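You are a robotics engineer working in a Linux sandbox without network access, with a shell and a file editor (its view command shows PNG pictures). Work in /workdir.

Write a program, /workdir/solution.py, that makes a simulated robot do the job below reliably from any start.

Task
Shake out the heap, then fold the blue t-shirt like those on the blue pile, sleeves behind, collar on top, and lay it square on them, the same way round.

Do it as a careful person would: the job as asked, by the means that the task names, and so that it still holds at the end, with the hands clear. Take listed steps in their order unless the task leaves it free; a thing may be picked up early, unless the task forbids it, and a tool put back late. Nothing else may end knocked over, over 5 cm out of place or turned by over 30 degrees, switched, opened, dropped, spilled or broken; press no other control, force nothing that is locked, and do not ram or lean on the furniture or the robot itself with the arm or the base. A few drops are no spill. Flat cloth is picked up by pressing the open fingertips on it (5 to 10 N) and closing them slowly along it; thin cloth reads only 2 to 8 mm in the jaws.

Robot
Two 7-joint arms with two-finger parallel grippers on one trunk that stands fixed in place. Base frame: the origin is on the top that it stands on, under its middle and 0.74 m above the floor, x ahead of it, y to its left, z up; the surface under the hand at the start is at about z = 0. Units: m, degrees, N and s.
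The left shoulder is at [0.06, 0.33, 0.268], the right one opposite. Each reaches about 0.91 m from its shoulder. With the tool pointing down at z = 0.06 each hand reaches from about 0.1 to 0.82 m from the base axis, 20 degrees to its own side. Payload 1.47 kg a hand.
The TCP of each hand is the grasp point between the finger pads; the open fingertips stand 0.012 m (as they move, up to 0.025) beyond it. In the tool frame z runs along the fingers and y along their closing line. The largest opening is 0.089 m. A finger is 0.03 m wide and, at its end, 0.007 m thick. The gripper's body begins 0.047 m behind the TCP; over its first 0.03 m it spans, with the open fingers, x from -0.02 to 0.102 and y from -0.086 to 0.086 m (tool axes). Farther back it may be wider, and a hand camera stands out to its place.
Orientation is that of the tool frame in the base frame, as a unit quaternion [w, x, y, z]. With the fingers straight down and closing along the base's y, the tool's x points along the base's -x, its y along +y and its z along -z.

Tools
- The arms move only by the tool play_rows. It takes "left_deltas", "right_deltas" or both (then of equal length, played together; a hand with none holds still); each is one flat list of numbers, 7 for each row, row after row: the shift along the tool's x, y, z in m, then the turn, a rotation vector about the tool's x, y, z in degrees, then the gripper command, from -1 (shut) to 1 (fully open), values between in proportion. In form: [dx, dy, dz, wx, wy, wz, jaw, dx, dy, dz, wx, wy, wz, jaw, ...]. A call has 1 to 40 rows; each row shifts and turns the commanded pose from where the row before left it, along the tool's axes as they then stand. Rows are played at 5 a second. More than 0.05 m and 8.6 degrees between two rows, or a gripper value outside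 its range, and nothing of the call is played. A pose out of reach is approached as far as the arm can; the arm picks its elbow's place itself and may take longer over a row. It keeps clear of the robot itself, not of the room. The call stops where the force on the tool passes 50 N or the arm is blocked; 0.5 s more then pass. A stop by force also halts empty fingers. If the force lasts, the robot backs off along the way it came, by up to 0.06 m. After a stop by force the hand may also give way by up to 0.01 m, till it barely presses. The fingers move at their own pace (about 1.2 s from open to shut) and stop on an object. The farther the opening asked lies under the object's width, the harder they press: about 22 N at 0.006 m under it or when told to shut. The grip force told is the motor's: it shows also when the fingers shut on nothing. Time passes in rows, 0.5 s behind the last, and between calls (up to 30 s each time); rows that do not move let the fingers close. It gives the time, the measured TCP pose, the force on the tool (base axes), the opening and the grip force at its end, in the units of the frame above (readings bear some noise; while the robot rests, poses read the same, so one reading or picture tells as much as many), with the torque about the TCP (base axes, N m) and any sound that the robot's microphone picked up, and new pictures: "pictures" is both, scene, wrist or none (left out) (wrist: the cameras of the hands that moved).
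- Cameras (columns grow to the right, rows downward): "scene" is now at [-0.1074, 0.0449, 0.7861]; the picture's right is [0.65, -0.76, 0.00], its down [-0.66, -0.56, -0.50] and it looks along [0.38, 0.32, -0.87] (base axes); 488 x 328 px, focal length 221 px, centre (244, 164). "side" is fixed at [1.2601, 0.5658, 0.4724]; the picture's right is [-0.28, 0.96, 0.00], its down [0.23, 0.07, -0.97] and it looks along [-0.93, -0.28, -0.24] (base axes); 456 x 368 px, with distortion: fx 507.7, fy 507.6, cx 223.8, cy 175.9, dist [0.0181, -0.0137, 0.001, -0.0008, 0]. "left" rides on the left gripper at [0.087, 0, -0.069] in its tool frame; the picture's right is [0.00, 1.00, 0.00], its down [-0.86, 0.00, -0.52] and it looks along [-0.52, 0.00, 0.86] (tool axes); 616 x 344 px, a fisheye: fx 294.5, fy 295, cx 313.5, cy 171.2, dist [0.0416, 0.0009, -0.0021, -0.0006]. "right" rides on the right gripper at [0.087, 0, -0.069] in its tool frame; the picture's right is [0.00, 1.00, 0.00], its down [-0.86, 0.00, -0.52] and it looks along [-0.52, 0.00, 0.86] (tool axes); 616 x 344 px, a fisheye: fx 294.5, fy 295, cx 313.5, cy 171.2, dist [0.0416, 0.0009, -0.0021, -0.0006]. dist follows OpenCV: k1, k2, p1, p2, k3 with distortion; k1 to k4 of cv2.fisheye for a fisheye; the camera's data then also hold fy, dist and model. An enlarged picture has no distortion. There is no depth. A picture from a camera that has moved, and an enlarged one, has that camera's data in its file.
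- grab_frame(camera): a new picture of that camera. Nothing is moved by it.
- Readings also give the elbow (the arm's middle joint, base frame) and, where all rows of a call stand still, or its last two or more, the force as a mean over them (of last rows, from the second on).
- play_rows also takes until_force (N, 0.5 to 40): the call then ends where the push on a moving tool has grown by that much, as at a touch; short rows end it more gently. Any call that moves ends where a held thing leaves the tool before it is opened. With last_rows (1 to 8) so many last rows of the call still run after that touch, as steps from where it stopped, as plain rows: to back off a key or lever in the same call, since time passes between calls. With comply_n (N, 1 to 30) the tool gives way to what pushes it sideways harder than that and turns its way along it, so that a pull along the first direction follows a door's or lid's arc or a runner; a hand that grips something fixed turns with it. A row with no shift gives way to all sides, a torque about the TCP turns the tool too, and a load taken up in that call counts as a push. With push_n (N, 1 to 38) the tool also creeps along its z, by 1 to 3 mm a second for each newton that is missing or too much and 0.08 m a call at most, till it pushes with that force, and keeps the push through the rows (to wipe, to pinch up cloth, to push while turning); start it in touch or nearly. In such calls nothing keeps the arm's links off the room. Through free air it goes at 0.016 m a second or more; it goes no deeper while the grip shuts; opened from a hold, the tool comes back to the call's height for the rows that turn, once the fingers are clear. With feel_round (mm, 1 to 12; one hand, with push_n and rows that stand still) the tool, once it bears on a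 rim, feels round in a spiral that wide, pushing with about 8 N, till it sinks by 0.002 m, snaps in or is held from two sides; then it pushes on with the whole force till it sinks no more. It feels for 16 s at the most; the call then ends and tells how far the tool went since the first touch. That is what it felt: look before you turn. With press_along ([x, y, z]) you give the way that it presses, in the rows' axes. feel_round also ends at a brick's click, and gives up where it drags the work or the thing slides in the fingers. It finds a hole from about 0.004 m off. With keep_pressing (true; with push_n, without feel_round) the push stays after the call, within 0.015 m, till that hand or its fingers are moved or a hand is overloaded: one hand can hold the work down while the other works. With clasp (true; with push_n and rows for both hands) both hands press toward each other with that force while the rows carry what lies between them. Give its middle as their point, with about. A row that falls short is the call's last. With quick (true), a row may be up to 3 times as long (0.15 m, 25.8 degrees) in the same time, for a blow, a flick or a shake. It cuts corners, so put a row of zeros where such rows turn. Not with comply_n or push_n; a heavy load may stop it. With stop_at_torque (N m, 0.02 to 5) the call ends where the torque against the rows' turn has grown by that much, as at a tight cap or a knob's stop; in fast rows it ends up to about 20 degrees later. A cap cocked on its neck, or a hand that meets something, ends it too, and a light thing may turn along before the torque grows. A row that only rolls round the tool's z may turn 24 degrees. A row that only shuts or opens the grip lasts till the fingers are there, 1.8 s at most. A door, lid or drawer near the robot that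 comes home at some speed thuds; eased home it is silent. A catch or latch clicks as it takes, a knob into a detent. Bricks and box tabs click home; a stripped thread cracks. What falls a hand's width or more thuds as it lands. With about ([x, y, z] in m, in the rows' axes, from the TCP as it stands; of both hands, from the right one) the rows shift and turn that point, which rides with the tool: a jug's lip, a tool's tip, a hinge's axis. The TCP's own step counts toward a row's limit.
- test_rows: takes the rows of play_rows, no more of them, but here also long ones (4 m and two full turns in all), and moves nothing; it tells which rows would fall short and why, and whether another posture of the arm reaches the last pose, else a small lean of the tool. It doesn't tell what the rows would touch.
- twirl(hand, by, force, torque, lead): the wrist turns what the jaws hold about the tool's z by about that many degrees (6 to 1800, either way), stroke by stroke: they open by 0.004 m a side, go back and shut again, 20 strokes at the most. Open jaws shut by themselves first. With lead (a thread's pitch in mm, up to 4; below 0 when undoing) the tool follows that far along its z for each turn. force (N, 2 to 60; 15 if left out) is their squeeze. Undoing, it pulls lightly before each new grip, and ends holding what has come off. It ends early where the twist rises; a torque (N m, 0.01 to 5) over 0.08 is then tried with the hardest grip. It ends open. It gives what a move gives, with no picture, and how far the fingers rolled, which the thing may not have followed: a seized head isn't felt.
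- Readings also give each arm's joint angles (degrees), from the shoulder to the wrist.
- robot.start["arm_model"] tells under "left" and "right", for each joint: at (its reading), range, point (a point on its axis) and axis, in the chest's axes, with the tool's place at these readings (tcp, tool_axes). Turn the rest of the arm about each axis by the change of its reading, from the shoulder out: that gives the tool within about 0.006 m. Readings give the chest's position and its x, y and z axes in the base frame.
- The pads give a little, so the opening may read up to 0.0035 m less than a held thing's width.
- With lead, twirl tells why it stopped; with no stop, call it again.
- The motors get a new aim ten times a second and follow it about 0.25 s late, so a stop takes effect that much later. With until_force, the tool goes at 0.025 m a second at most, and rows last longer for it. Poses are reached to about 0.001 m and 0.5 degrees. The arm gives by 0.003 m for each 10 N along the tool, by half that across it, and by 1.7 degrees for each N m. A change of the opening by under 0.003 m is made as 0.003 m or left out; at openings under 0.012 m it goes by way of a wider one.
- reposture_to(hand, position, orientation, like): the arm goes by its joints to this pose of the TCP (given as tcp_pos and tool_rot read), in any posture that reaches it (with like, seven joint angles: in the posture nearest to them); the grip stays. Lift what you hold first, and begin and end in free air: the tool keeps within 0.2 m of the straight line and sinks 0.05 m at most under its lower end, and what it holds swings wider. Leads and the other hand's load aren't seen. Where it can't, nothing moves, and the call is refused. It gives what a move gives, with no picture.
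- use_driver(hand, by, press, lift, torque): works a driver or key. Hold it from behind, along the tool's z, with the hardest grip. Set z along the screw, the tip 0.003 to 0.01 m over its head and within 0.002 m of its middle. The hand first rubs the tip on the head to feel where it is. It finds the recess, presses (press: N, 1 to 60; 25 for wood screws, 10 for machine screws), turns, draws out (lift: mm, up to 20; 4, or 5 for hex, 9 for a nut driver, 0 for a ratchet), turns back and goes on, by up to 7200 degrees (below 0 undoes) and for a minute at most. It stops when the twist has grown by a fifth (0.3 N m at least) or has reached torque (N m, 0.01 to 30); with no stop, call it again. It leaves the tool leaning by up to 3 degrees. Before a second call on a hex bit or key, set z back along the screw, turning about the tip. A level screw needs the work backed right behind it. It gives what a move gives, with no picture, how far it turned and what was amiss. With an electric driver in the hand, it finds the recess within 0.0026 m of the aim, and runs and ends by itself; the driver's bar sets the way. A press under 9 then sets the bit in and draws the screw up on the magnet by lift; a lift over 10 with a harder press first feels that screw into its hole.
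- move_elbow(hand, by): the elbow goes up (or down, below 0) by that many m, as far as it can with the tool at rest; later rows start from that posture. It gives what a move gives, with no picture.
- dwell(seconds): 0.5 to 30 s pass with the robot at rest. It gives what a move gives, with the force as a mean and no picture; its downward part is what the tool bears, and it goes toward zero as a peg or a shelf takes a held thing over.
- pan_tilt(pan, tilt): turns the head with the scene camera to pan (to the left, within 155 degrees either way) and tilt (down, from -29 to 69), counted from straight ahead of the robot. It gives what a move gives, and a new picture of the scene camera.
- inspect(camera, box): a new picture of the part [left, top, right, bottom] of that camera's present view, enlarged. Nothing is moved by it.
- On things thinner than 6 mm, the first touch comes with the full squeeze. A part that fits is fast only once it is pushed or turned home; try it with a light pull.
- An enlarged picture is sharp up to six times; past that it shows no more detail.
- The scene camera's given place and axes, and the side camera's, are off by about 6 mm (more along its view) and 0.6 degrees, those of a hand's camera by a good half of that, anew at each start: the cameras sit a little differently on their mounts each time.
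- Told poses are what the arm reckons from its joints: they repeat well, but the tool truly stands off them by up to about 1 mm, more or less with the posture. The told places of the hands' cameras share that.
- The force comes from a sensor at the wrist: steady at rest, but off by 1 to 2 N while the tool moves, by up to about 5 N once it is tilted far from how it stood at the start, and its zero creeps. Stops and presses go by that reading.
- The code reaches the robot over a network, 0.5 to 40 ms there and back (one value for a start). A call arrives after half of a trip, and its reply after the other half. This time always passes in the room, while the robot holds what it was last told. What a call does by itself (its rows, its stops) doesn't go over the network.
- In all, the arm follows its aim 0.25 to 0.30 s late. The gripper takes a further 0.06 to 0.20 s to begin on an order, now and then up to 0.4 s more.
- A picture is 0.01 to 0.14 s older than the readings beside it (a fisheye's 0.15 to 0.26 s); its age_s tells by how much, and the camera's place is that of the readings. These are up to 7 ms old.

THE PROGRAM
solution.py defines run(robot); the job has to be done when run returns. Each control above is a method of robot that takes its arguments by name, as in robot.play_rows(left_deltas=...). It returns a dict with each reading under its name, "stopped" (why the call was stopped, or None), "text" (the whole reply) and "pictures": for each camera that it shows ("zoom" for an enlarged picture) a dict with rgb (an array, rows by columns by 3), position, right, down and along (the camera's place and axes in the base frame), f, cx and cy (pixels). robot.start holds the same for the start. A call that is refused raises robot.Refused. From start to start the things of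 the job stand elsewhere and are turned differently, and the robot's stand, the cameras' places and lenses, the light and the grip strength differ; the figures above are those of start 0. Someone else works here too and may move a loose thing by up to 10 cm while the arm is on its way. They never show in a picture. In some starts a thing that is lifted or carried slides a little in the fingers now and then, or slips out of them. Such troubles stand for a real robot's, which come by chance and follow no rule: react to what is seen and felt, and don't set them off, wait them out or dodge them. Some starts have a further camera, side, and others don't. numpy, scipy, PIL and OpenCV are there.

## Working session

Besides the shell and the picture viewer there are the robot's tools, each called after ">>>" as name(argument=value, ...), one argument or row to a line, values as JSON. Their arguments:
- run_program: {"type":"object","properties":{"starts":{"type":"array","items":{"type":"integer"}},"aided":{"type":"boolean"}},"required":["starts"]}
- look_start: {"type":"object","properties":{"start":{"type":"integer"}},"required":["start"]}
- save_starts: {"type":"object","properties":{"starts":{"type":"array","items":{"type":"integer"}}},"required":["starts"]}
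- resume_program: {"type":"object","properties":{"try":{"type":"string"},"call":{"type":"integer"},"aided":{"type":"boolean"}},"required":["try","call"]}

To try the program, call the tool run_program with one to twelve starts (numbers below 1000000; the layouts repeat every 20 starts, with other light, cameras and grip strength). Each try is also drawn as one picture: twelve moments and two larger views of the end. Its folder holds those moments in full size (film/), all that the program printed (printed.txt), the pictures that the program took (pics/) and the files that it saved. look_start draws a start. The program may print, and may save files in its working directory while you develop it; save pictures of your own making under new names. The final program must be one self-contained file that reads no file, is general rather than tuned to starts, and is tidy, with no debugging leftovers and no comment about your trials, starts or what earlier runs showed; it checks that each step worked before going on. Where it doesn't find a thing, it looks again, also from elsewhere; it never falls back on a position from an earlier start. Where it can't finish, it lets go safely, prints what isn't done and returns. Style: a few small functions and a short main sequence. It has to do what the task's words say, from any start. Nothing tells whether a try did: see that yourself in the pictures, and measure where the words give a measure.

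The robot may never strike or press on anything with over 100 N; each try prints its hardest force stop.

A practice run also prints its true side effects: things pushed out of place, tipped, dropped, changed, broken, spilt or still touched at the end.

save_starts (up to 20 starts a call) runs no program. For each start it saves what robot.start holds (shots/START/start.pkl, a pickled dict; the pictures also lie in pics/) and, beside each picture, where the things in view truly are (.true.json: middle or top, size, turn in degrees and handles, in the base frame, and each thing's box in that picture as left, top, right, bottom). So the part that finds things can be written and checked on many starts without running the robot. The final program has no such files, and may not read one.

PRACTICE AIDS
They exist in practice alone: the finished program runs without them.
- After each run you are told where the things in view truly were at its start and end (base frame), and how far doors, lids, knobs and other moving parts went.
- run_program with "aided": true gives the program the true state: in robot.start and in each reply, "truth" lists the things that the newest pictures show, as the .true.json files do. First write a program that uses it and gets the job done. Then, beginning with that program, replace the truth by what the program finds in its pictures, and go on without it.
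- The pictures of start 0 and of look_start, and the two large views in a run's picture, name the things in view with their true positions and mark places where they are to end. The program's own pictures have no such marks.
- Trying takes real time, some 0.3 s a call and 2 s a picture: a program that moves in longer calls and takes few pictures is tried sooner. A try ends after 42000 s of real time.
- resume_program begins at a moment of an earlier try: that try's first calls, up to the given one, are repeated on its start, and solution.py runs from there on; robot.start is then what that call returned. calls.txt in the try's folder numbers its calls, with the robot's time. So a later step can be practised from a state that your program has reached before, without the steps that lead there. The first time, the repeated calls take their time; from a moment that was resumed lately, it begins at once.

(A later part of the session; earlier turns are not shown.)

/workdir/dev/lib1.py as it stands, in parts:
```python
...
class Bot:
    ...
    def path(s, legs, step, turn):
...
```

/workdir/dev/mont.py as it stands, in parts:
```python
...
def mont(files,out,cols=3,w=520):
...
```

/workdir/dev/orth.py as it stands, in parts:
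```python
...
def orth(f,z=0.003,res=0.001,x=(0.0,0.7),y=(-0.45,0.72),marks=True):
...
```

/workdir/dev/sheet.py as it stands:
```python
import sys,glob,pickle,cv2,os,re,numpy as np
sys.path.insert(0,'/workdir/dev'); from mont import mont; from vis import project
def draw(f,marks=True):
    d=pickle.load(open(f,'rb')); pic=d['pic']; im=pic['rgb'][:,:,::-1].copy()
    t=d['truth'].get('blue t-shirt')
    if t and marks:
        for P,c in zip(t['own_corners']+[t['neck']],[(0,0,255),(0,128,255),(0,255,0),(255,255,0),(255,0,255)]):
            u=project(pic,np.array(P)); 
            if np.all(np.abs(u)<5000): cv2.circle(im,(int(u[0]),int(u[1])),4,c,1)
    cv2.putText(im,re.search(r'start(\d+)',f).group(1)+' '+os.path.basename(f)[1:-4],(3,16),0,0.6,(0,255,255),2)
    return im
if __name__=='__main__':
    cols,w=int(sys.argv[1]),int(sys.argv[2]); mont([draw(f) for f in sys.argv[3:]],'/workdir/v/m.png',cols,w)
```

View /workdir/v/m.png

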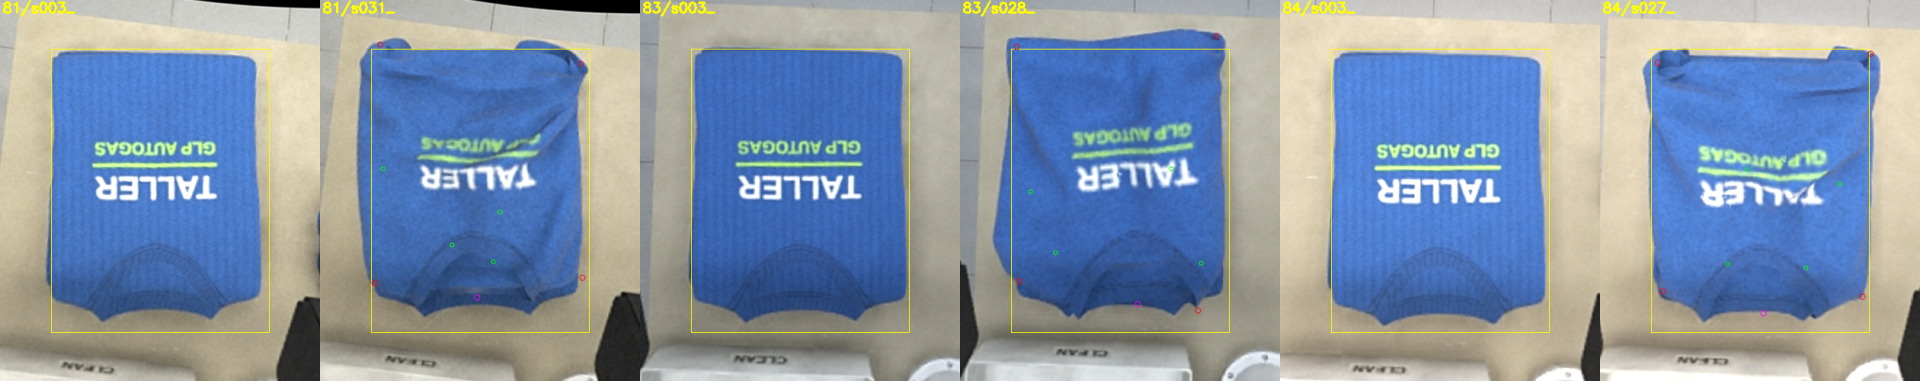

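```bash
cd /workdir; for s in 81 83 84 94; do echo == $s; awk '/^halve/{p=1} p' runs/022_start$s/log.txt | grep -v "snap\|flipped" | cut -c1-260; done; ls runs/022_start8[134]/ runs/022_start94 | grep pkl | tr '\n' ' '
```

```text
== 81
halve t=212.5 w=0.0452,0.0452 ->None more=0.064 fold=[0.186,-0.002] span=0.408 yaw=-2.291
ends_of t=212.5 w=0.0452,0.0452 ->([0.188,0.001],[0.556,-0.013]) inside=[0.228,-0.003] fold=[0.188,0.001]
  force 0.006 4.200 0.007 6.400
  force 0.007 4.900 0.007 4.300
pinch t=217.9 w=0.0044,0.0027 ->True
  force 0.006 6.400 0.006 5.900
  force 0.006 5.900 0.006 5.300
pinch t=232.3 w=0.0024,0.0036 ->True
fold_sides t=241.8 w=0.0396,0.0396 ->None fold=[0.188,0.001] top=[0.556,-0.013] hand=left
TOP , 'centre': [0.345, -0.004, 0.015], 'corners': [[0.184, 0.121, 0.007], [0.183, -0.127, 0.008], [0.523, -0.143, 0.011], [0.534, 0.097, 0.008]
ends_of t=249.9 w=0.0887,0.0887 ->([0.182,-0.002],[0.546,-0.016]) inside=[0.222,-0.006] fold=[0.182,-0.002]
  force 0.012 0.900 0.013 0.900
  slow pinch 11 rows 4.300
  force 0.009 9.900 0.009 8.800
pinch t=257.1 w=0.0088,0.0071 ->True
take_packet t=257.1 w=0.0088,0.0071 ->(0.364,(0.098,-0.097)) packet=(0.364,-0.002)
  reposture left 277.000
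TOP , 'centre': [0.406, 0.537, 0.054], 'corners': [[0.233, 0.649, 0.05], [0.274, 0.379, 0.045], [0.552, 0.415, 0.065], [0.545, 0.679, 0.045]], '
lies_well t=284.4 w=0.0887,0.0343 ->True beyond=[0.015,0.009]
CHECK True
lies_well t=284.4 w=0.0887,0.0343 ->None
ABORT _ 284.400
wall 6990.727
== 83
halve t=167.7 w=0.0447,0.0452 ->None more=0.059 fold=[0.207,0.007] span=0.426 yaw=-4.574
ends_of t=167.7 w=0.0447,0.0452 ->([0.21,0.005],[0.581,-0.025]) inside=[0.25,-0.006] fold=[0.21,0.005]
  force 0.007 10.300 0.007 6.500
  force 0.007 9.100 0.007 7.600
  slow pinch 1 rows 2.500
pinch t=173.9 w=0.0045,0.002 ->True
  force 0.005 8.200 0.006 3.300
  force 0.005 8.900 0.006 2.200
pinch t=188.4 w=0.0025,0.0035 ->True
fold_sides t=197.8 w=0.0405,0.0395 ->None fold=[0.21,0.005] top=[0.581,-0.025] hand=left
TOP , 'centre': [0.366, -0.007, 0.014], 'corners': [[0.201, -0.136, 0.013], [0.53, -0.162, 0.016], [0.548, 0.108, 0.013], [0.207, 0.134, 0.002]]
ends_of t=208.8 w=0.0887,0.0887 ->([0.2,0.003],[0.566,-0.025]) inside=[0.24,-0.007] fold=[0.2,0.003]
  force 0.013 0.200 0.013 0.900
  slow pinch 11 rows 5.500
  force 0.010 9.000 0.007 9.500
  slow pinch 5 rows 3.600
pinch t=217.9 w=0.0047,0.0073 ->True
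take_packet t=217.9 w=0.0047,0.0073 ->(0.366,(0.104,-0.106)) packet=(0.366,0.003)
  reposture left 240.000
  reposture right 242.600
TOP , 'centre': [0.394, 0.545, 0.054], 'corners': [[0.227, 0.671, 0.049], [0.197, 0.435, 0.046], [0.558, 0.424, 0.048], [0.535, 0.685, 0.066]], 
lies_well t=251.0 w=0.0887,0.0345 ->True beyond=[0.022,0.018]
CHECK True
lies_well t=251.0 w=0.0887,0.0345 ->None
ABORT _ 251.000
wall 6398.783
== 84
halve t=126.3 w=0.0451,0.0444 ->None more=-0.001 fold=[0.211,-0.018] span=0.410 yaw=4.574
ends_of t=126.3 w=0.0451,0.0444 ->([0.212,-0.005],[0.571,0.009]) inside=[0.252,-0.004] fold=[0.212,-0.005]
  force 0.006 4.900 0.005 7.500
  force 0.006 4.200 0.005 6.700
pinch t=131.3 w=0.0043,0.0019 ->True
  reposture left 142.300
  reposture right 146.500
  force 0.006 6.700 0.007 4.700
  force 0.007 10.300 0.007 4.500
pinch t=152.0 w=0.0024,0.0041 ->True
  reposture right 161.900
fold_sides t=161.9 w=0.0403,0.0401 ->None fold=[0.212,-0.005] top=[0.571,0.009] hand=left
TOP , 'centre': [0.366, 0.005, 0.016], 'corners': [[0.215, 0.148, 0.009], [0.21, -0.145, 0.01], [0.546, -0.118, 0.019], [0.521, 0.153, 0.006]], 
ends_of t=170.4 w=0.0883,0.0883 ->([0.212,0.003],[0.56,0.012]) inside=[0.252,0.005] fold=[0.212,0.003]
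  force 0.013 0.700 0.014 0.300
  slow pinch 11 rows 5.200
  force 0.008 8.300 0.008 8.400
  slow pinch 5 rows 6.400
pinch t=182.0 w=0.0072,0.0065 ->True
take_packet t=182.0 w=0.0072,0.0065 ->(0.348,(0.114,-0.114)) packet=(0.348,0.003)
  reposture left 202.500
  reposture right 204.200
TOP , 'centre': [0.384, 0.516, 0.055], 'corners': [[0.223, 0.64, 0.048], [0.225, 0.378, 0.046], [0.544, 0.378, 0.058], [0.523, 0.657, 0.076]], '
lies_well t=211.6 w=0.0883,0.0348 ->True beyond=[0.007,0.015]
CHECK True
lies_well t=211.6 w=0.0883,0.0348 ->None
ABORT _ 211.600
wall 5810.733
== 94
halve t=152.5 w=0.0452,0.0452 ->None more=0.076 fold=[0.216,0.002] span=0.413 yaw=-3.053
ends_of t=152.5 w=0.0452,0.0452 ->([0.226,0.004],[0.593,-0.022]) inside=[0.266,-0.008] fold=[0.226,0.004]
  force 0.008 4.000 0.006 7.000
  force 0.007 2.600 0.006 6.400
  slow pinch 1 rows 2.500
pinch t=158.7 w=0.0043,0.0036 ->True
  force 0.005 6.900 0.008 4.600
  force 0.005 8.600 0.007 4.100
pinch t=172.5 w=0.0029,0.0007 ->False
  slow let_go 1 rows 3.800
  force 0.004 7.100 0.008 6.200
  force 0.005 7.100 0.006 4.800
pinch t=185.9 w=0.0032,0.0 ->False
  slow let_go 1 rows 3.800
  force 0.005 7.100 0.008 5.500
  force 0.005 8.400 0.008 4.600
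pinch t=199.1 w=0.0036,0.0004 ->False
  slow let_go 1 rows 3.600
fold_sides t=206.9 w=0.0599,0.0599 ->None fold=[0.226,0.004] top=[0.593,-0.022] hand=left
  force 0.002 9.100
  force 0.006 13.400
  slow pinch 1 rows 2.500
pinch t=212.9 w=0.0599,0.0065 ->True
dangle t=212.9 w=0.0599,0.0065 ->None hand=right
ABORT _ 212.900
wall 6100.720
s001_calibrate.pkl s002_get_ready.pkl s003_view_stack.pkl s004_search.pkl s005_dangle.pkl s006_find.pkl s007_spread.pkl s008_find.pkl s009_spread.pkl s010_find.pkl s011_spread.pkl s012_dangle.pkl s013_find.pkl s014_spread.pkl s015_find.pkl s016_spread.pkl s017_trail.pkl s018_find.pkl s019_spread.pkl s020_trail.pkl s021_halve.pkl s022_fold_sides.pkl s023_find.pkl s024_find.pkl s025_scan.pkl s026_scan.pkl s027_view_stack.pkl s028_find.pkl s029_scan.pkl s030_scan.pkl s031_view_stack.pkl s001_calibrate.pkl s002_get_ready.pkl s003_view_stack.pkl s004_search.pkl s005_dangle.pkl s006_find.pkl s007_dangle.pkl s008_find.pkl s009_spread.pkl s010_find.pkl s011_spread.pkl s012_find.pkl s013_spread.pkl s014_trail.pkl s015_find.pkl s016_spread.pkl s017_trail.pkl s018_halve.pkl s019_fold_sides.pkl s020_find.pkl s021_find.pkl s022_scan.pkl s023_scan.pkl s024_view_stack.pkl s025_find.pkl s026_scan.pkl s027_scan.pkl s028_view_stack.pkl s001_calibrate.pkl s002_get_ready.pkl s003_view_stack.pkl s004_search.pkl s005_dangle.pkl s006_find.pkl s007_dangle.pkl s008_find.pkl s009_spread.pkl s010_find.pkl s011_spread.pkl s012_trail.pkl s013_trail.pkl s014_trail.pkl s015_trail.pkl s016_trail.pkl s017_halve.pkl s018_fold_sides.pkl s019_find.pkl s020_find.pkl s021_scan.pkl s022_scan.pkl s023_view_stack.pkl s024_find.pkl s025_scan.pkl s026_scan.pkl s027_view_stack.pkl s001_calibrate.pkl s002_get_ready.pkl s003_view_stack.pkl s004_search.pkl s005_dangle.pkl s006_find.pkl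 s007_dangle.pkl s008_find.pkl s009_spread.pkl s010_find.pkl s011_spread.pkl s012_trail.pkl s013_trail.pkl s014_trail.pkl s015_trail.pkl s016_find.pkl s017_spread.pkl s018_trail.pkl s019_halve.pkl s020_fold_sides.pkl s021_find.pkl s022_find.pkl s023_find.pkl s024_find.pkl s025_search.pkl 
```

```bash
cd /workdir; cat > dev/orth2.py <<'E'
import sys; sys.path.insert(0,'/workdir/dev'); from orth import *
cols,w=int(sys.argv[1]),int(sys.argv[2])
mont([np.clip(orth(f,x=(0.12,0.68),y=(-0.4,0.4)).astype(float)*1.25,0,255).astype(np.uint8) for f in sys.argv[3:]],'/workdir/v/m.png',cols,w)
E
R=runs/022_start; python dev/orth2.py 4 470 ${R}81/s020* ${R}81/s022* ${R}81/s024* ${R}81/s028* ${R}83/s017* ${R}83/s019* ${R}83/s021* ${R}83/s025* ${R}84/s016* ${R}84/s018* ${R}84/s020* ${R}84/s024* ${R}94/s018* ${R}94/s020* ${R}94/s022* ${R}94/s024*
```

```text
(no output)
```

View /workdir/v/m.png

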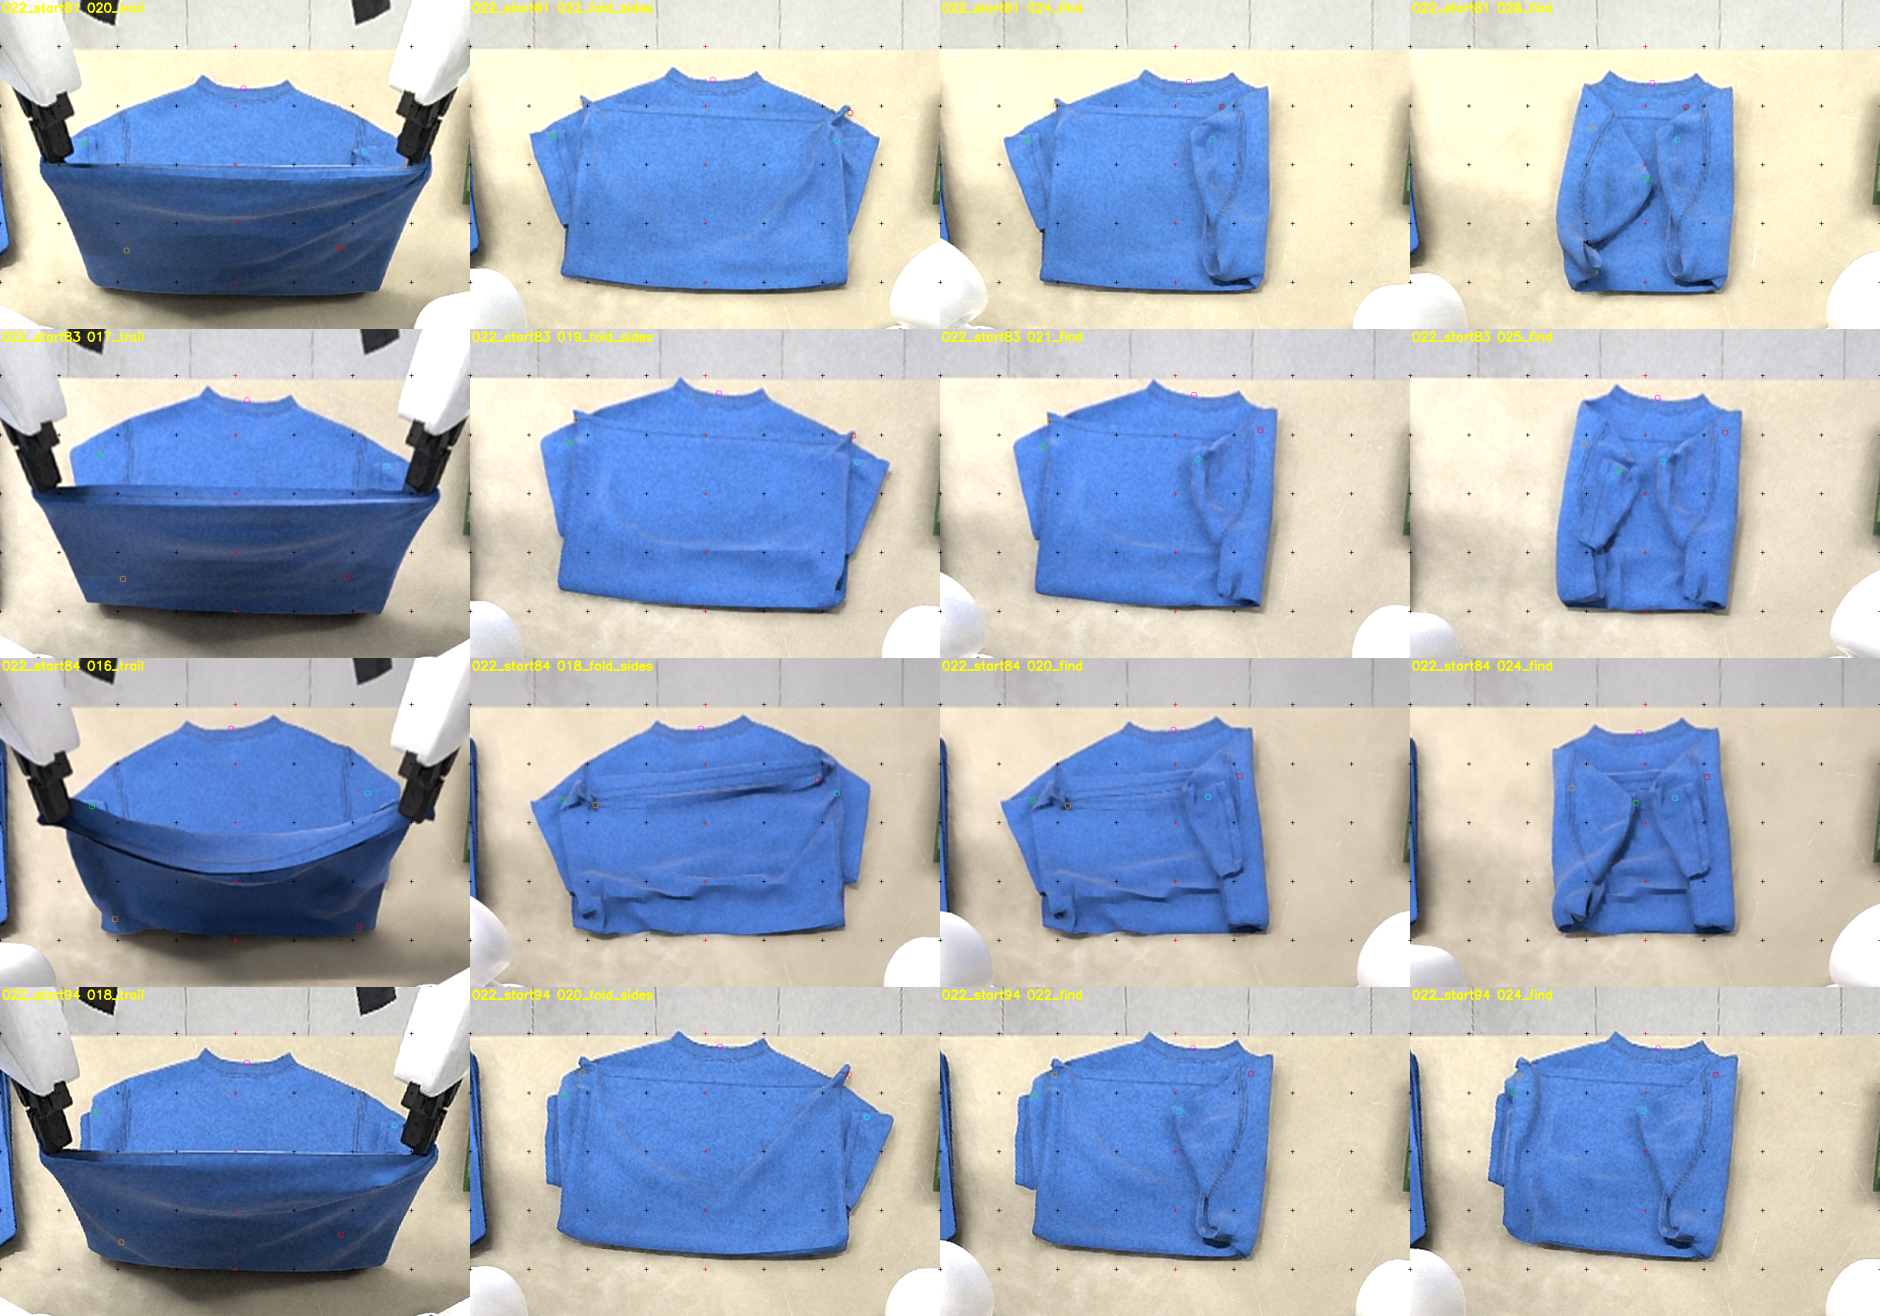

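```bash
cd /workdir; cat dev/hmap.py; cat src/x_scan.py; python dev/hmap.py 2 660 $(ls runs/022_start8[134]/*scan.pkl | awk 'NR%2')
```

```text
"""height maps from pairs of scan pictures: python dev/hmap.py CELLW first_of_pair.pkl ..."""
import sys,pickle,glob,re,os,cv2,numpy as np
from scipy import ndimage as nd
sys.path.insert(0,'/workdir/dev'); from mont import mont
from t14 import project,is_blue
RES=0.0012
def samp(p,X,Y,Z):
    uv=project(p,np.stack([X,Y,Z+0*X],-1)).astype(np.float32)-0.5
    return cv2.remap(np.ascontiguousarray(p['rgb']),uv[...,0],uv[...,1],cv2.INTER_LINEAR)
def hmap(f):
    k=int(re.search(r'/s(\d+)_',f)[1]); g=glob.glob(os.path.dirname(f)+'/s%03d_*'%(k+1))[0]
    S=[pickle.load(open(x,'rb')) for x in(f,g)]; P=[s['pic'] for s in S]
    c=(np.array(P[0]['position'])+P[1]['position'])/2; cx,cy=(c[0]-0.02,c[1]-0.04) if c[1]>0.3 else (c[0]+0.02,c[1])
    X,Y=np.meshgrid(np.arange(cx+0.25,cx-0.23,-RES),np.arange(cy+0.2,cy-0.2,-RES),indexing='ij'); zs=np.arange(-0.008,0.115,0.0015)
    def hp(im): g=np.log(im.astype(np.float32).mean(-1)+8); d=cv2.GaussianBlur(g,(0,0),0.7)-cv2.GaussianBlur(g,(0,0),3); return d/np.sqrt(cv2.GaussianBlur(d*d,(0,0),3)+1e-5)
    sc=np.array([cv2.GaussianBlur(hp(samp(P[0],X,Y,z))*hp(samp(P[1],X,Y,z)),(0,0),5) for z in zs]); sc=nd.gaussian_filter1d(sc,1,axis=0)
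    H=nd.median_filter(zs[sc.argmax(0)],9); Q=sc.max(0); a,b=samp(P[0],X,Y,H),samp(P[1],X,Y,H); im=np.where((Y>cy)[...,None],b,a)
    m=nd.binary_fill_holes(nd.binary_opening(is_blue(a)&is_blue(b),iterations=3)); lab,n=nd.label(m); m=lab==lab[m.shape[0]//2,m.shape[1]//2]
    return X,Y,H,Q,im,m,S[0]['truth']
def draw(f):
    X,Y,H,Q,im,m,T=hmap(f); inner=nd.binary_erosion(m,iterations=5)&(Q>0.25); h=H[inner]; med=np.median(h); t=T.get('blue t-shirt',{})
    txt='med%.0f p5 %.0f p95 %.0f p99 %.0f top%.0f'%tuple(1000*np.array([med,*np.percentile(h,[5,95,99]),t.get('top_z',0)]))
    col=cv2.applyColorMap(np.clip((H-med+0.02)/0.05*255,0,255).astype(np.uint8),cv2.COLORMAP_JET); col[~m|(Q<0.2)]=40
    out=np.hstack([np.clip(im[...,::-1]*1.25,0,255).astype(np.uint8),col]); px=lambda p:(int((Y[0,0]-p[1])/RES),int((X[0,0]-p[0])/RES))
    p=T.get('folded blue t-shirt')
    if p and Y.mean()>0.3:
        a=np.radians(p['yaw']-90); R=np.array([[np.cos(a),-np.sin(a)],[np.sin(a),np.cos(a)]])
        cv2.polylines(out,[np.array([px(p['centre'][:2]+R@v) for v in([.18,.143],[.18,-.143],[-.18,-.143],[-.18,.143])])],True,(0,255,255),1)
    name=re.search(r'(\d+)_start(\d+)/s(\d+)',f); name='%s_%s/%s'%name.groups(); print(name,txt)
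    cv2.putText(out,name+' '+txt,(3,18),0,0.62,(0,255,255),2); return out
if __name__=='__main__': mont([draw(f) for f in sys.argv[3:]],'/workdir/v/m.png',int(sys.argv[1]),int(sys.argv[2]))

def scan(rig, hand, x, y, z=0.04):
    for dy in (-0.02, 0.1) if hand == "left" else (-0.06, 0.06):
        rig.move(*bowed(rig, {hand: pose(hand, [x + (0.01 if hand == "left" else -0.03), y + dy, 0.33], 0, (22, 0), OPENING)}), pause(2))
        rot = rig.rot(hand); cam = rig.now[hand + "_tcp_pos"] + rot.apply([0.087, 0, -0.069])
        view = dict(position=cam, right=rot.apply([0, 1, 0]), down=rot.apply([-0.857, 0, -0.515]), along=rot.apply([-0.515, 0, 0.857]),
                    model="fisheye", dist=[0.04, 0, 0, 0], f=295, cx=308, cy=172, rgb=np.zeros((344, 616, 3)))
        rig.picture(hand, box_round(view, [[x + a, y + b, z] for a in (-0.23, 0, 0.23) for b in (-0.19, 0, 0.19)]))
    log("TOP", str(_S["truth"].get("blue t-shirt"))[23:190])
022_81/025 med28 p5 5 p95 40 p99 44 top84
022_81/029 med65 p5 47 p95 79 p99 82 top88
022_83/022 med13 p5 -8 p95 32 p99 67 top49
022_83/026 med73 p5 55 p95 89 p99 92 top90
022_84/021 med32 p5 10 p95 44 p99 50 top60
022_84/025 med70 p5 50 p95 88 p99 92 top93
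```

View /workdir/v/m.png

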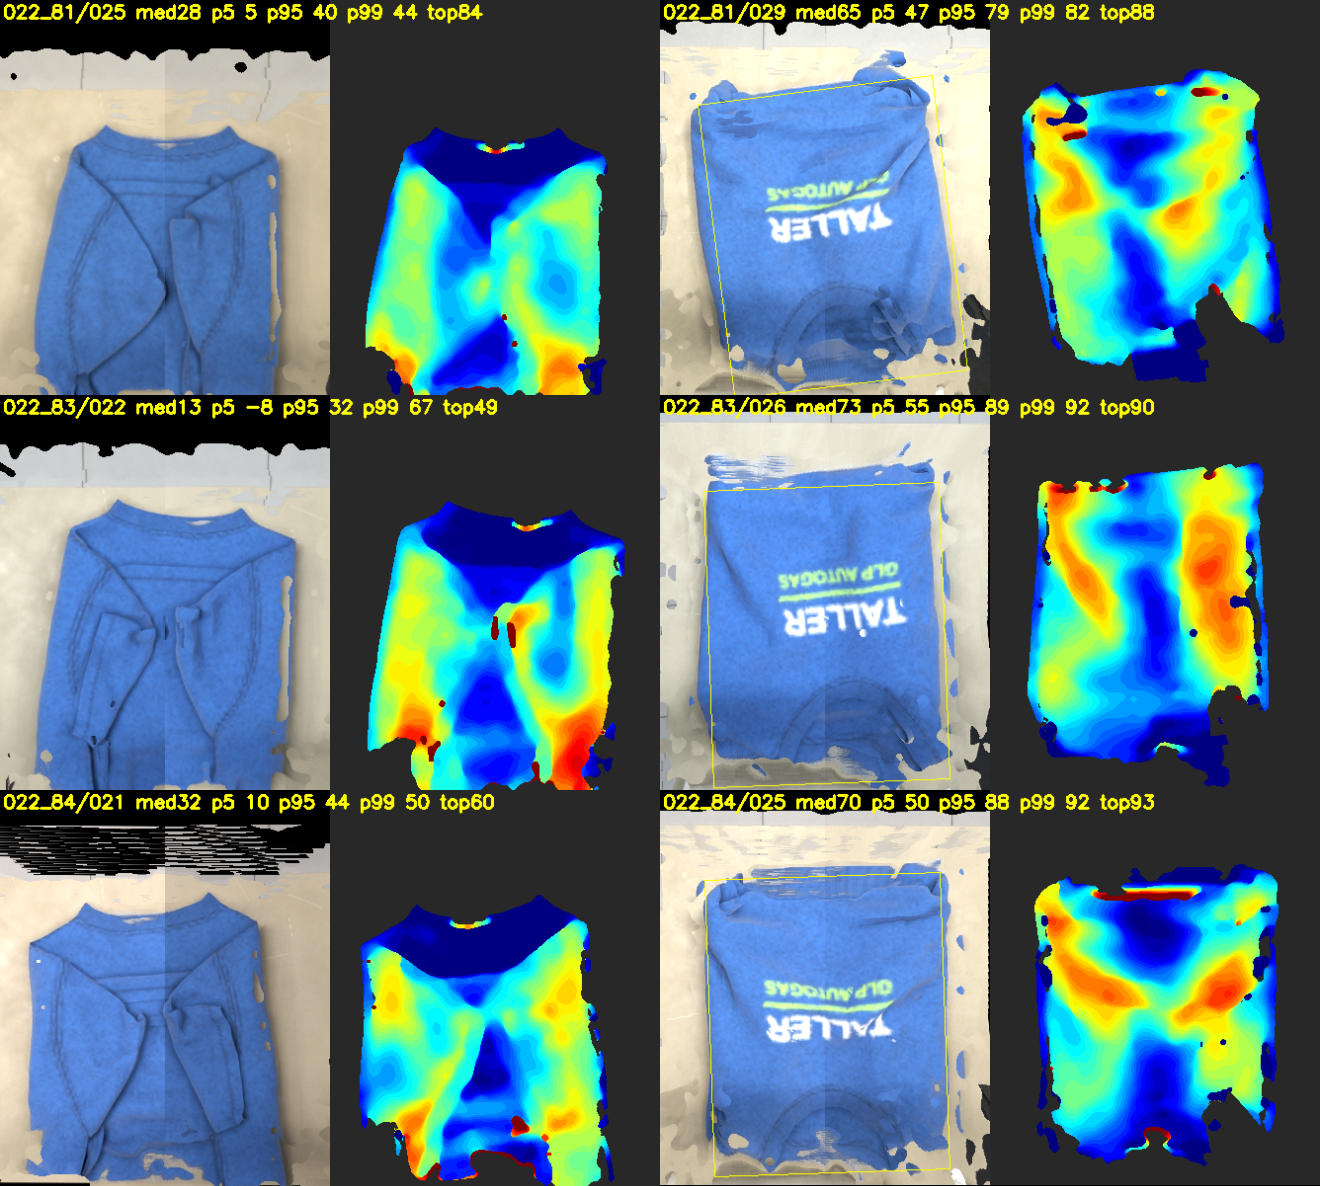

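```bash
cd /workdir; ls -d runs/01[0-8]* runs/021* | tr '\n' ' '; echo; ls src dev src_019; for r in runs/01[3-7]_start0 runs/021_start0; do echo "== $r"; grep -n "^pinch\|^take_packet\|TOP" $r/log.txt | cut -c1-150 | tail -5; done; cat src/e_end.py | head -50
```

```text
runs/010_start0 runs/011_start0 runs/012_start1 runs/013_start0 runs/014_start0 runs/015_start0 runs/016_start0 runs/017_start0 runs/018_start0 runs/018_start1 runs/018_start12 runs/018_start16 runs/018_start19 runs/018_start2 runs/018_start21 runs/018_start3 runs/018_start30 runs/018_start5 runs/018_start7 runs/018_start8 runs/021_start0 
dev:
e1.py
e10.py
e11.py
e2.py
e3.py
e4.py
e6.py
e7.py
e8.py
e9.py
fold.py
half.py
hmap.py
kin.py
lib0.py
lib1.py
mock.py
mont.py
orth.py
orth2.py
packet.py
sheet.py
story.py
summ.py
t10.py
t11.py
t12.py
t13.py
t14.py
t15.py
t16.py
t17.py
t18.py
t19.py
t20.py
t21.py
t22.py
t7.py
t8.py
t9.py
unf.py
vis.py
walls.py

src:
a_rig.py
b_see.py
build.sh
c_unfold.py
d_fold.py
e_end.py
t_cal.py
x_scan.py
y_var.py
z_dbg.py

src_019:
a_rig.py
b_see.py
build.sh
c_unfold.py
d_fold.py
t_cal.py
y_var.py
z_dbg.py
== runs/013_start0
== runs/014_start0
== runs/015_start0
== runs/016_start0
== runs/017_start0
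== runs/021_start0
9:TOP , 'centre': [0.402, -0.025, 0.012], 'corners': [[0.228, 0.12, 0.007], [0.236, -0.156, 0.011], [0.565, -0.195, 0.003], [0.565, 0.13, 0.019]],
16:pinch t=146.3 w=0.0072,0.008 ->True
17:take_packet t=146.3 w=0.0072,0.008 ->(0.376,(0.104,-0.105)) packet=(0.376,-0.017)
22:TOP , 'centre': [0.404, 0.513, 0.056], 'corners': [[0.194, 0.42, 0.034], [0.545, 0.375, 0.058], [0.544, 0.643, 0.059], [0.242, 0.656, 0.054]], '
26:TOP , 'centre': [0.441, 0.515, 0.052], 'corners': [[0.275, 0.419, 0.05], [0.58, 0.376, 0.018], [0.604, 0.624, 0.036], [0.307, 0.665, 0.048]], 't

TRACE = "take_packet ends_of check get_ready pinch"
def fold_and_stack(rig):
    try:
        get_ready(rig); log("PILE", *rig.pile[1:], rig.camera_error)
        scan(rig, "right", 0.42, -0.04, 0.02); park(rig, ["right"])
        lay_on_pile(rig)
        scan(rig, "left", *rig.pile.centre); rig.picture("side")
        smooth(rig)
        scan(rig, "left", *rig.pile.centre); rig.picture("side")
        check(rig)
    except Miss as e: log("MISS", str(e))
class Done(Exception): pass
```

```bash
cd /workdir; ls runs/022_start84/film runs/022_start83/film | tr '\n' ' '; python - <<'E'
import cv2,glob,sys
sys.path.insert(0,'/workdir/dev'); from mont import mont
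ims=[]
for s in (81,83,84):
    fs=sorted(glob.glob(f'/workdir/runs/022_start{s}/film/*.png')); 
    ims+= [cv2.imread(f) for f in fs[-4:]]
    print([f.split('/')[-1] for f in fs[-4:]], ims[-1].shape)
mont(ims,'/workdir/v/m.png',4,450)
E
```

```text
runs/022_start83/film: 00_0s.png 01_15s.png 02_30s.png 03_55s.png 04_74s.png 05_92s.png 06_104s.png 07_122s.png 08_146s.png 09_181s.png 10_218s.png 11_251s.png  runs/022_start84/film: 00_0s.png 01_14s.png 02_31s.png 03_45s.png 04_61s.png 05_77s.png 06_97s.png 07_112s.png 08_135s.png 09_150s.png 10_182s.png 11_212s.png ['08_166s.png', '09_197s.png', '10_236s.png', '11_284s.png'] (400, 640, 3)
['08_146s.png', '09_181s.png', '10_218s.png', '11_251s.png'] (400, 640, 3)
['08_135s.png', '09_150s.png', '10_182s.png', '11_212s.png'] (400, 640, 3)
```

View /workdir/v/m.png

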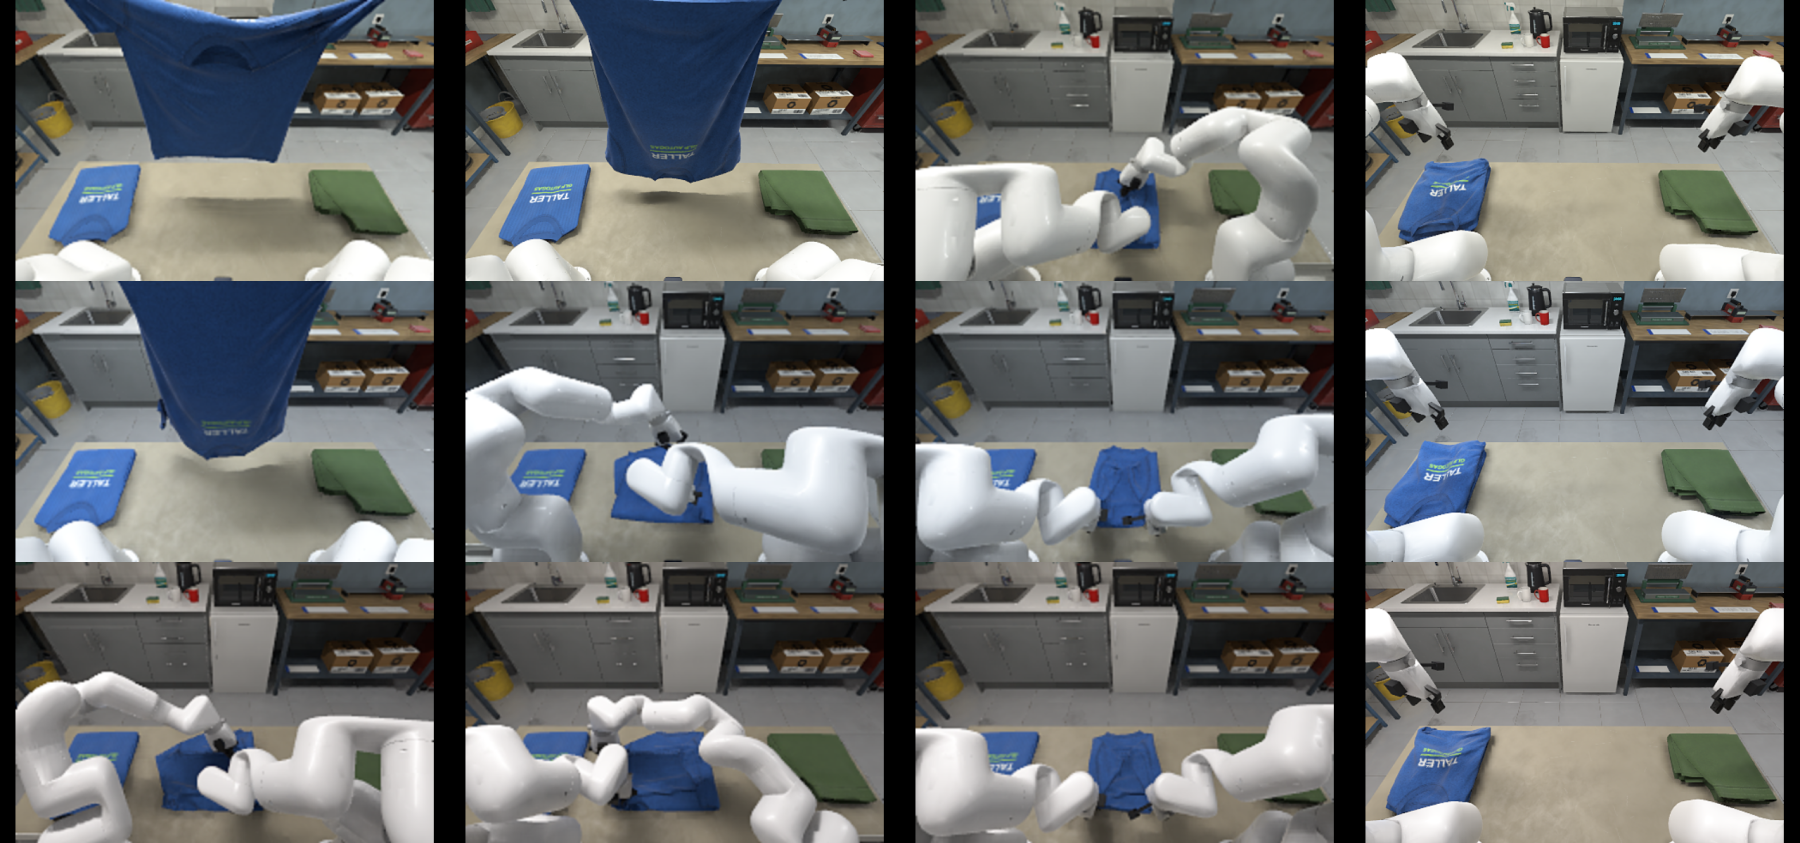

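```bash
cd /workdir; for r in 013 014 015 016 017; do echo "== $r"; ls runs/${r}_start0/*.pkl | wc -l; tail -c 1700 runs/${r}_start0/solution.py | grep -v "^$" | cut -c1-200 | tail -14; done 2>&1 | cut -c1-190 | head -90; grep -n "def smooth" -A12 runs/021_start0/solution.py | cut -c1-170
```

```text
== 013
9
    us = U[:, 0]; right = np.where(m, V, 9).min(1)[abs(us - 0.2) < 0.015].mean()
    nip(b, {"left": (F.world(0.2, right + 0.012, 0), F.yaw)}, 0.045)
    carry_over(b, F, "left", 0.265, 0.062, 0.12, n=16); look(b, "turning"); let_go(b, ["left"], 0.04); aside(b, ["left"], True)
def run(robot):
    b = Bot(robot); b.box = table_box(b.snap("first"), x0=0.08, x1=0.66, y=0.62)
    try: main(b, robot)
    except (Stop, robot.Refused) as e: log("ABORT", e); b.say("abort")
def pile_frame(b):
    t = b.truth["folded blue t-shirt"]; F = Frame(t["centre"][:2], t["yaw"] - 90); log("pile", t)
    return Frame(F.world(-0.186, -0.143, 0)[:2], F.yaw)
def main(b, robot):
    lay_body(b, 0.445); half = take_sides(b); F = pile_frame(b)
    land(b, F, half); m = fold_side(b, F); turn_over(b, F, m)
    look(b, "end"); b.fast({"left": ([0.30, 0.52, 0.33], tool(0, 25))}); b.snap("above", "left"); b.say("end")
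== 014
17
    b.fast({h: (b.pos(h) + [0.02, 0, 0.08],) for h in HANDS}, Q(0.26, v, 0.42, 7), Q(0.26, v, 0.44, 2)); b.snap("hanging")
    b.fast(Q(0.22, 0.143, 0.46, 10), Q(0.22, 0.143, 0.46, 3)); b.snap("hanging"); b.say("hanging")
    b.fast(Q(0.02, 0.143, 0.45, 5), Q(0.01, 0.143, 0.40, 2), Q(0.17, 0.143, 0.27, 5), Q(0.30, 0.143, 0.13, 5, 15), Q(0.355, 0.143, 0.06, 4, 30)); b.say("placed"); look(b, "placed")
    let_go(b, HANDS, 0.04); aside(b, wide=True)
def run(robot):
    b = Bot(robot); b.box = table_box(b.snap("first"), x0=0.12, x1=0.68, y=0.55)
    try: main(b, robot)
    except (Stop, robot.Refused) as e: log("ABORT", e); b.say("abort")
def pile_frame(b):
    t = b.truth["folded blue t-shirt"]; F = Frame(t["centre"][:2], t["yaw"] - 90); log("pile", t)
    return Frame(F.world(-0.186, -0.143, 0)[:2], F.yaw)
def main(b, robot):
    lay_body(b); half = take_sides(b); lay_doubled(b, half); fold_sides(b); place(b, pile_frame(b))
    look(b, "end"); b.fast(*travel(b, {"left": ([0.30, 0.52, 0.33], tool(0, 25))})); b.snap("above", "left"); b.say("end")
== 015
11
    b.fast(Q(0.02, 0.143, 0.45, 90, 5, 45), Q(0.01, 0.143, 0.40, 90, 2, 45), Q(0.16, 0.143, 0.27, 120, 5, 45), Q(0.29, 0.143, 0.13, 160, 5, 40), Q(length - 0.025, 0.143, 0.06, 180, 4)); b.sa
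    let_go(b, HANDS, 0.03); aside(b, wide=True)
def aside_turn(b):
    b.fast({h: ([0.38, 0.28 * SIDE[h], 0.25], tool(-110 * SIDE[h])) for h in HANDS}, turn=24)
def run(robot):
    b = Bot(robot); b.box = table_box(b.snap("first"), x0=0.12, x1=0.68, y=0.55)
    try: main(b, robot)
    except (Stop, robot.Refused) as e: log("ABORT", e); b.say("abort")
def pile_frame(b):
    F = Frame((0.369, 0.521), -1)
    return Frame(F.world(-0.186, -0.143, 0)[:2], F.yaw)
def main(b, robot):
    place(b, pile_frame(b))
    b.snap("end"); b.snap("end", "side"); b.fast(*travel(b, {"left": ([0.36, 0.52, 0.36], tool(0, 25))})); b.snap("above", "left"); b.say("end")
== 016
2
    b.fast(Q(0.22, 0.143, 0.46, 10), Q(0.22, 0.143, 0.46, 3)); b.say("hanging"); b.snap("hanging", "side")
    b.fast(Q(0.02, 0.143, 0.45, 5), Q(0.01, 0.143, 0.40, 2), Q(0.16, 0.143, 0.27, 5, 0, 35)); b.snap("half", "side")
    b.fast(Q(0.29, 0.143, 0.13, 5, 20, 45), Q(length - 0.025, 0.143, 0.065, 4, 35, 50)); b.say("placed"); b.snap("placed", "side")
    let_go(b, HANDS, 0.04); aside(b, wide=True)
def run(robot):
    b = Bot(robot); b.box = table_box(b.snap("first"), x0=0.12, x1=0.68, y=0.55)
    try: main(b, robot)
    except (Stop, robot.Refused) as e: log("ABORT", e); b.say("abort")
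def pile_frame(b):
    F = Frame((0.369, 0.521), -1)
    return Frame(F.world(-0.186, -0.143, 0)[:2], F.yaw)
def main(b, robot):
    place(b, pile_frame(b))
    b.snap("end"); b.snap("end", "side"); b.fast(*travel(b, {"left": ([0.36, 0.52, 0.36], tool(0, 25))})); b.snap("above", "left"); b.say("end")
== 017
11
    b.fast(Q(0.22, 0.143, 0.46, 10), Q(0.22, 0.143, 0.46, 3)); b.say("hanging"); b.snap("hanging", "side")
    b.fast(Q(0.02, 0.143, 0.45, 5), Q(0.01, 0.143, 0.40, 2), Q(0.16, 0.143, 0.27, 5, 0, 35)); b.snap("half", "side")
    b.fast(Q(0.29, 0.143, 0.13, 5, 20, 45), Q(length - 0.025, 0.143, 0.065, 4, 35, 50)); b.say("placed"); b.snap("placed", "side")
    let_go(b, HANDS, 0.04); aside(b, wide=True)
def run(robot):
    b = Bot(robot); b.box = table_box(b.snap("first"), x0=0.12, x1=0.68, y=0.55)
    try: main(b, robot)
    except (Stop, robot.Refused) as e: log("ABORT", e); b.say("abort")
def pile_frame(b):
    F = Frame((0.369, 0.521), -1)
    return Frame(F.world(-0.186, -0.143, 0)[:2], F.yaw)
def main(b, robot):
    place(b, pile_frame(b))
    b.snap("end"); b.snap("end", "side"); b.fast(*travel(b, {"left": ([0.36, 0.52, 0.36], tool(0, 25))})); b.snap("above", "left"); b.say("end")
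736:def smooth(rig):
737-    """Stroke the fold flat with the shut fingers."""
738-    def at(ahead, aside, z):
739-        spot = rig.pile.centre + axes(rig.pile.yaw) @ [ahead, aside]
740-        return {"left": pose("left", [*spot, PILE_HEIGHT + z], rig.pile.yaw + 90, (-20, 0), 0.0)}
741-    end = rig.pile.length / 2
742-    for aside in -0.1, 0, 0.1:
743-        rig.move(at(end - 0.1, aside, 0.08), at(end - 0.08, aside, 0.024) | pause(2), at(end + 0.01, aside, 0.02) | pause(5),
744-                 at(end, aside, 0.08))
745-
746-
747-def check(rig):
748-    """Make sure that the shirt lies on the pile, square, within its edges and reading the same way."""
```

```bash
cd /workdir; for r in 016 017; do echo "== $r"; grep -n "^def place" -A14 runs/${r}_start0/solution.py | cut -c1-230 | head -13; cut -c1-200 runs/${r}_start0/printed.txt | head -14; done; ls runs/017_start0/*.pkl runs/021_start0/*.pkl | xargs -n1 basename | tr '\n' ' '
```

```text
== 016
357:def place(b, F):
358-    m = cloth(look(b, "packet"), z=0.010); P = points(m); x = near_at(P, P[:, 1].mean()); ys = {h: edge_at(P, x + 0.04, SIDE[h]) - 0.035 * SIDE[h] for h in HANDS}
359-    xs = {h: near_at(P, ys[h]) for h in HANDS}
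360-    length = collar(m)[:, 0].mean() - x; log("packet", xs, ys, length)
361-    nip(b, {h: ((xs[h] + 0.008, ys[h]), 90 - 8 * SIDE[h], (16, 0)) for h in HANDS}, 0.05, push={h: np.array([0.014, 0, -0.003]) for h in HANDS})
362-    b.snap("nipped", "left"); b.snap("nipped", "right")
363-    half = np.linalg.norm((tip(b, "left") - tip(b, "right"))[:2]) / 2; log("half", half)
364-    def Q(u, v, z, n=1, back=0, side=25): return dict({h: at(h, F.world(u, v + half * SIDE[h], z), F.yaw + 90, (-back, 0) if h == "left" else (0, side)) for h in HANDS}, n=n)
365-    v = (ys["left"] + ys["right"]) / 2 - F.o[1]
366-    b.fast({h: (b.pos(h) + [0.02, 0, 0.08],) for h in HANDS}, Q(0.26, v, 0.42, 7, 0, 10), Q(0.26, v, 0.44, 2, 0, 10)); b.snap("hanging"); b.say("hanging")
367-    b.fast(Q(0.22, 0.143, 0.46, 10), Q(0.22, 0.143, 0.46, 3)); b.say("hanging"); b.snap("hanging", "side")
368-    b.fast(Q(0.02, 0.143, 0.45, 5), Q(0.01, 0.143, 0.40, 2), Q(0.16, 0.143, 0.27, 5, 0, 35)); b.snap("half", "side")
369-    b.fast(Q(0.29, 0.143, 0.13, 5, 20, 45), Q(length - 0.025, 0.143, 0.065, 4, 35, 50)); b.say("placed"); b.snap("placed", "side")
== 017
360:def place(b, F):
361-    m = cloth(look(b, "packet"), z=0.010); P = points(m); x = near_at(P, P[:, 1].mean()); ys = {h: edge_at(P, x + 0.04, SIDE[h]) - 0.035 * SIDE[h] for h in HANDS}
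362-    xs = {h: near_at(P, ys[h]) for h in HANDS}
363-    length = collar(m)[:, 0].mean() - x; log("packet", xs, ys, length)
364-    nip(b, {h: ((xs[h] + 0.016, ys[h]), 90 - 8 * SIDE[h], (14, 0)) for h in HANDS}, 0.05, push=8)
365-    b.snap("nipped", "left"); b.snap("nipped", "right")
366-    half = np.linalg.norm((tip(b, "left") - tip(b, "right"))[:2]) / 2; log("half", half)
367-    def Q(u, v, z, n=1, back=0, side=25): return dict({h: at(h, F.world(u, v + half * SIDE[h], z), F.yaw + 90, (-back, 0) if h == "left" else (0, side)) for h in HANDS}, n=n)
368-    v = (ys["left"] + ys["right"]) / 2 - F.o[1]
369-    b.fast({h: (b.pos(h) + [0.02, 0, 0.08],) for h in HANDS}, Q(0.26, v, 0.42, 7, 0, 10), Q(0.26, v, 0.44, 2, 0, 10)); b.snap("hanging"); b.say("hanging")
370-    b.fast(Q(0.22, 0.143, 0.46, 10), Q(0.22, 0.143, 0.46, 3)); b.say("hanging"); b.snap("hanging", "side")
371-    b.fast(Q(0.02, 0.143, 0.45, 5), Q(0.01, 0.143, 0.40, 2), Q(0.16, 0.143, 0.27, 5, 0, 35)); b.snap("half", "side")
372-    b.fast(Q(0.29, 0.143, 0.13, 5, 20, 45), Q(length - 0.025, 0.143, 0.065, 4, 35, 50)); b.say("placed"); b.snap("placed", "side")
s001_first.pkl s002_packet.pkl s003_nipped.pkl s004_nipped.pkl s005_hanging.pkl s006_hanging.pkl s007_half.pkl s008_placed.pkl s009_end.pkl s010_end.pkl s011_above.pkl s001_calibrate.pkl s002_get_ready.pkl s003_view_stack.pkl s004_scan.pkl s005_scan.pkl s006_view_stack.pkl s007_find.pkl s008_scan.pkl s009_scan.pkl s010_fold_and_stack.pkl s011_scan.pkl s012_scan.pkl s013_fold_and_stack.pkl s014_view_stack.pkl s015_view_stack.pkl s016_view_stack.pkl 
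```

```bash
cd /workdir; tail -4 runs/016_start0/log.txt | cut -c1-300; grep -n "^def nip" -A14 runs/016_start0/solution.py | cut -c1-200 | tail -16; R=runs/017_start0; python dev/sheet.py 4 450 $R/s002* $R/s003* $R/s004* $R/s005* $R/s006* $R/s007* $R/s008* $R/s011*
```

```text
ABORT stopped in row 4 (left hand): the force on the tool passed its limit at 63 N (the readings are from after the stop); the commanded pose is now the measured one
[abort] t=122.0 wall=55 
    left p=[0.2364, 0.0765, 0.0306] w=0.0376 F=[-0.2, 0.2, -0.2] q=[0, -14, 65, 168, -6, 11, 152] 
    right p=[0.2491, -0.1315, 0.0325] w=0.0088 F=[2.0, 0.7, 7.6] q=[18, -16, 38, 173, -8, 15, -35]
265:def nip(b, spots, width=0.04, above=0.09, push=None):
266-    """spots: hand -> (xy, yaw[, lean])"""
267-    for attempt in range(2):
268-        def over(dz):
269-            poses = {}
270-            for h, (xy, yaw, *lean) in spots.items():
271-                q, R, jaw = at(h, [*xy, dz], yaw, *lean, width=width)
272-                poses[h] = (q + [0, 0, 0.013 * abs(R.apply([1, 0, 0])[2]) + 0.4 * width * abs(R.apply([0, 1, 0])[2])], R, jaw)
273-            return poses
274-        b.fast(*travel(b, over(above)), dict(over(0.035), step=0.04), dict(over(0.008), step=0.02))
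275-        for k in range(3):
276-            try:
277-                shove = [{h: (over(0)[h][0] + push[h], None, -1) for h in spots} | {"n": 2}] if push and k == 0 else []
278-                b.go(*([over(0)] if k == 0 else []), *shove, {h: (None, None, -1) for h in spots}); break
279-            except Stop as e:
```

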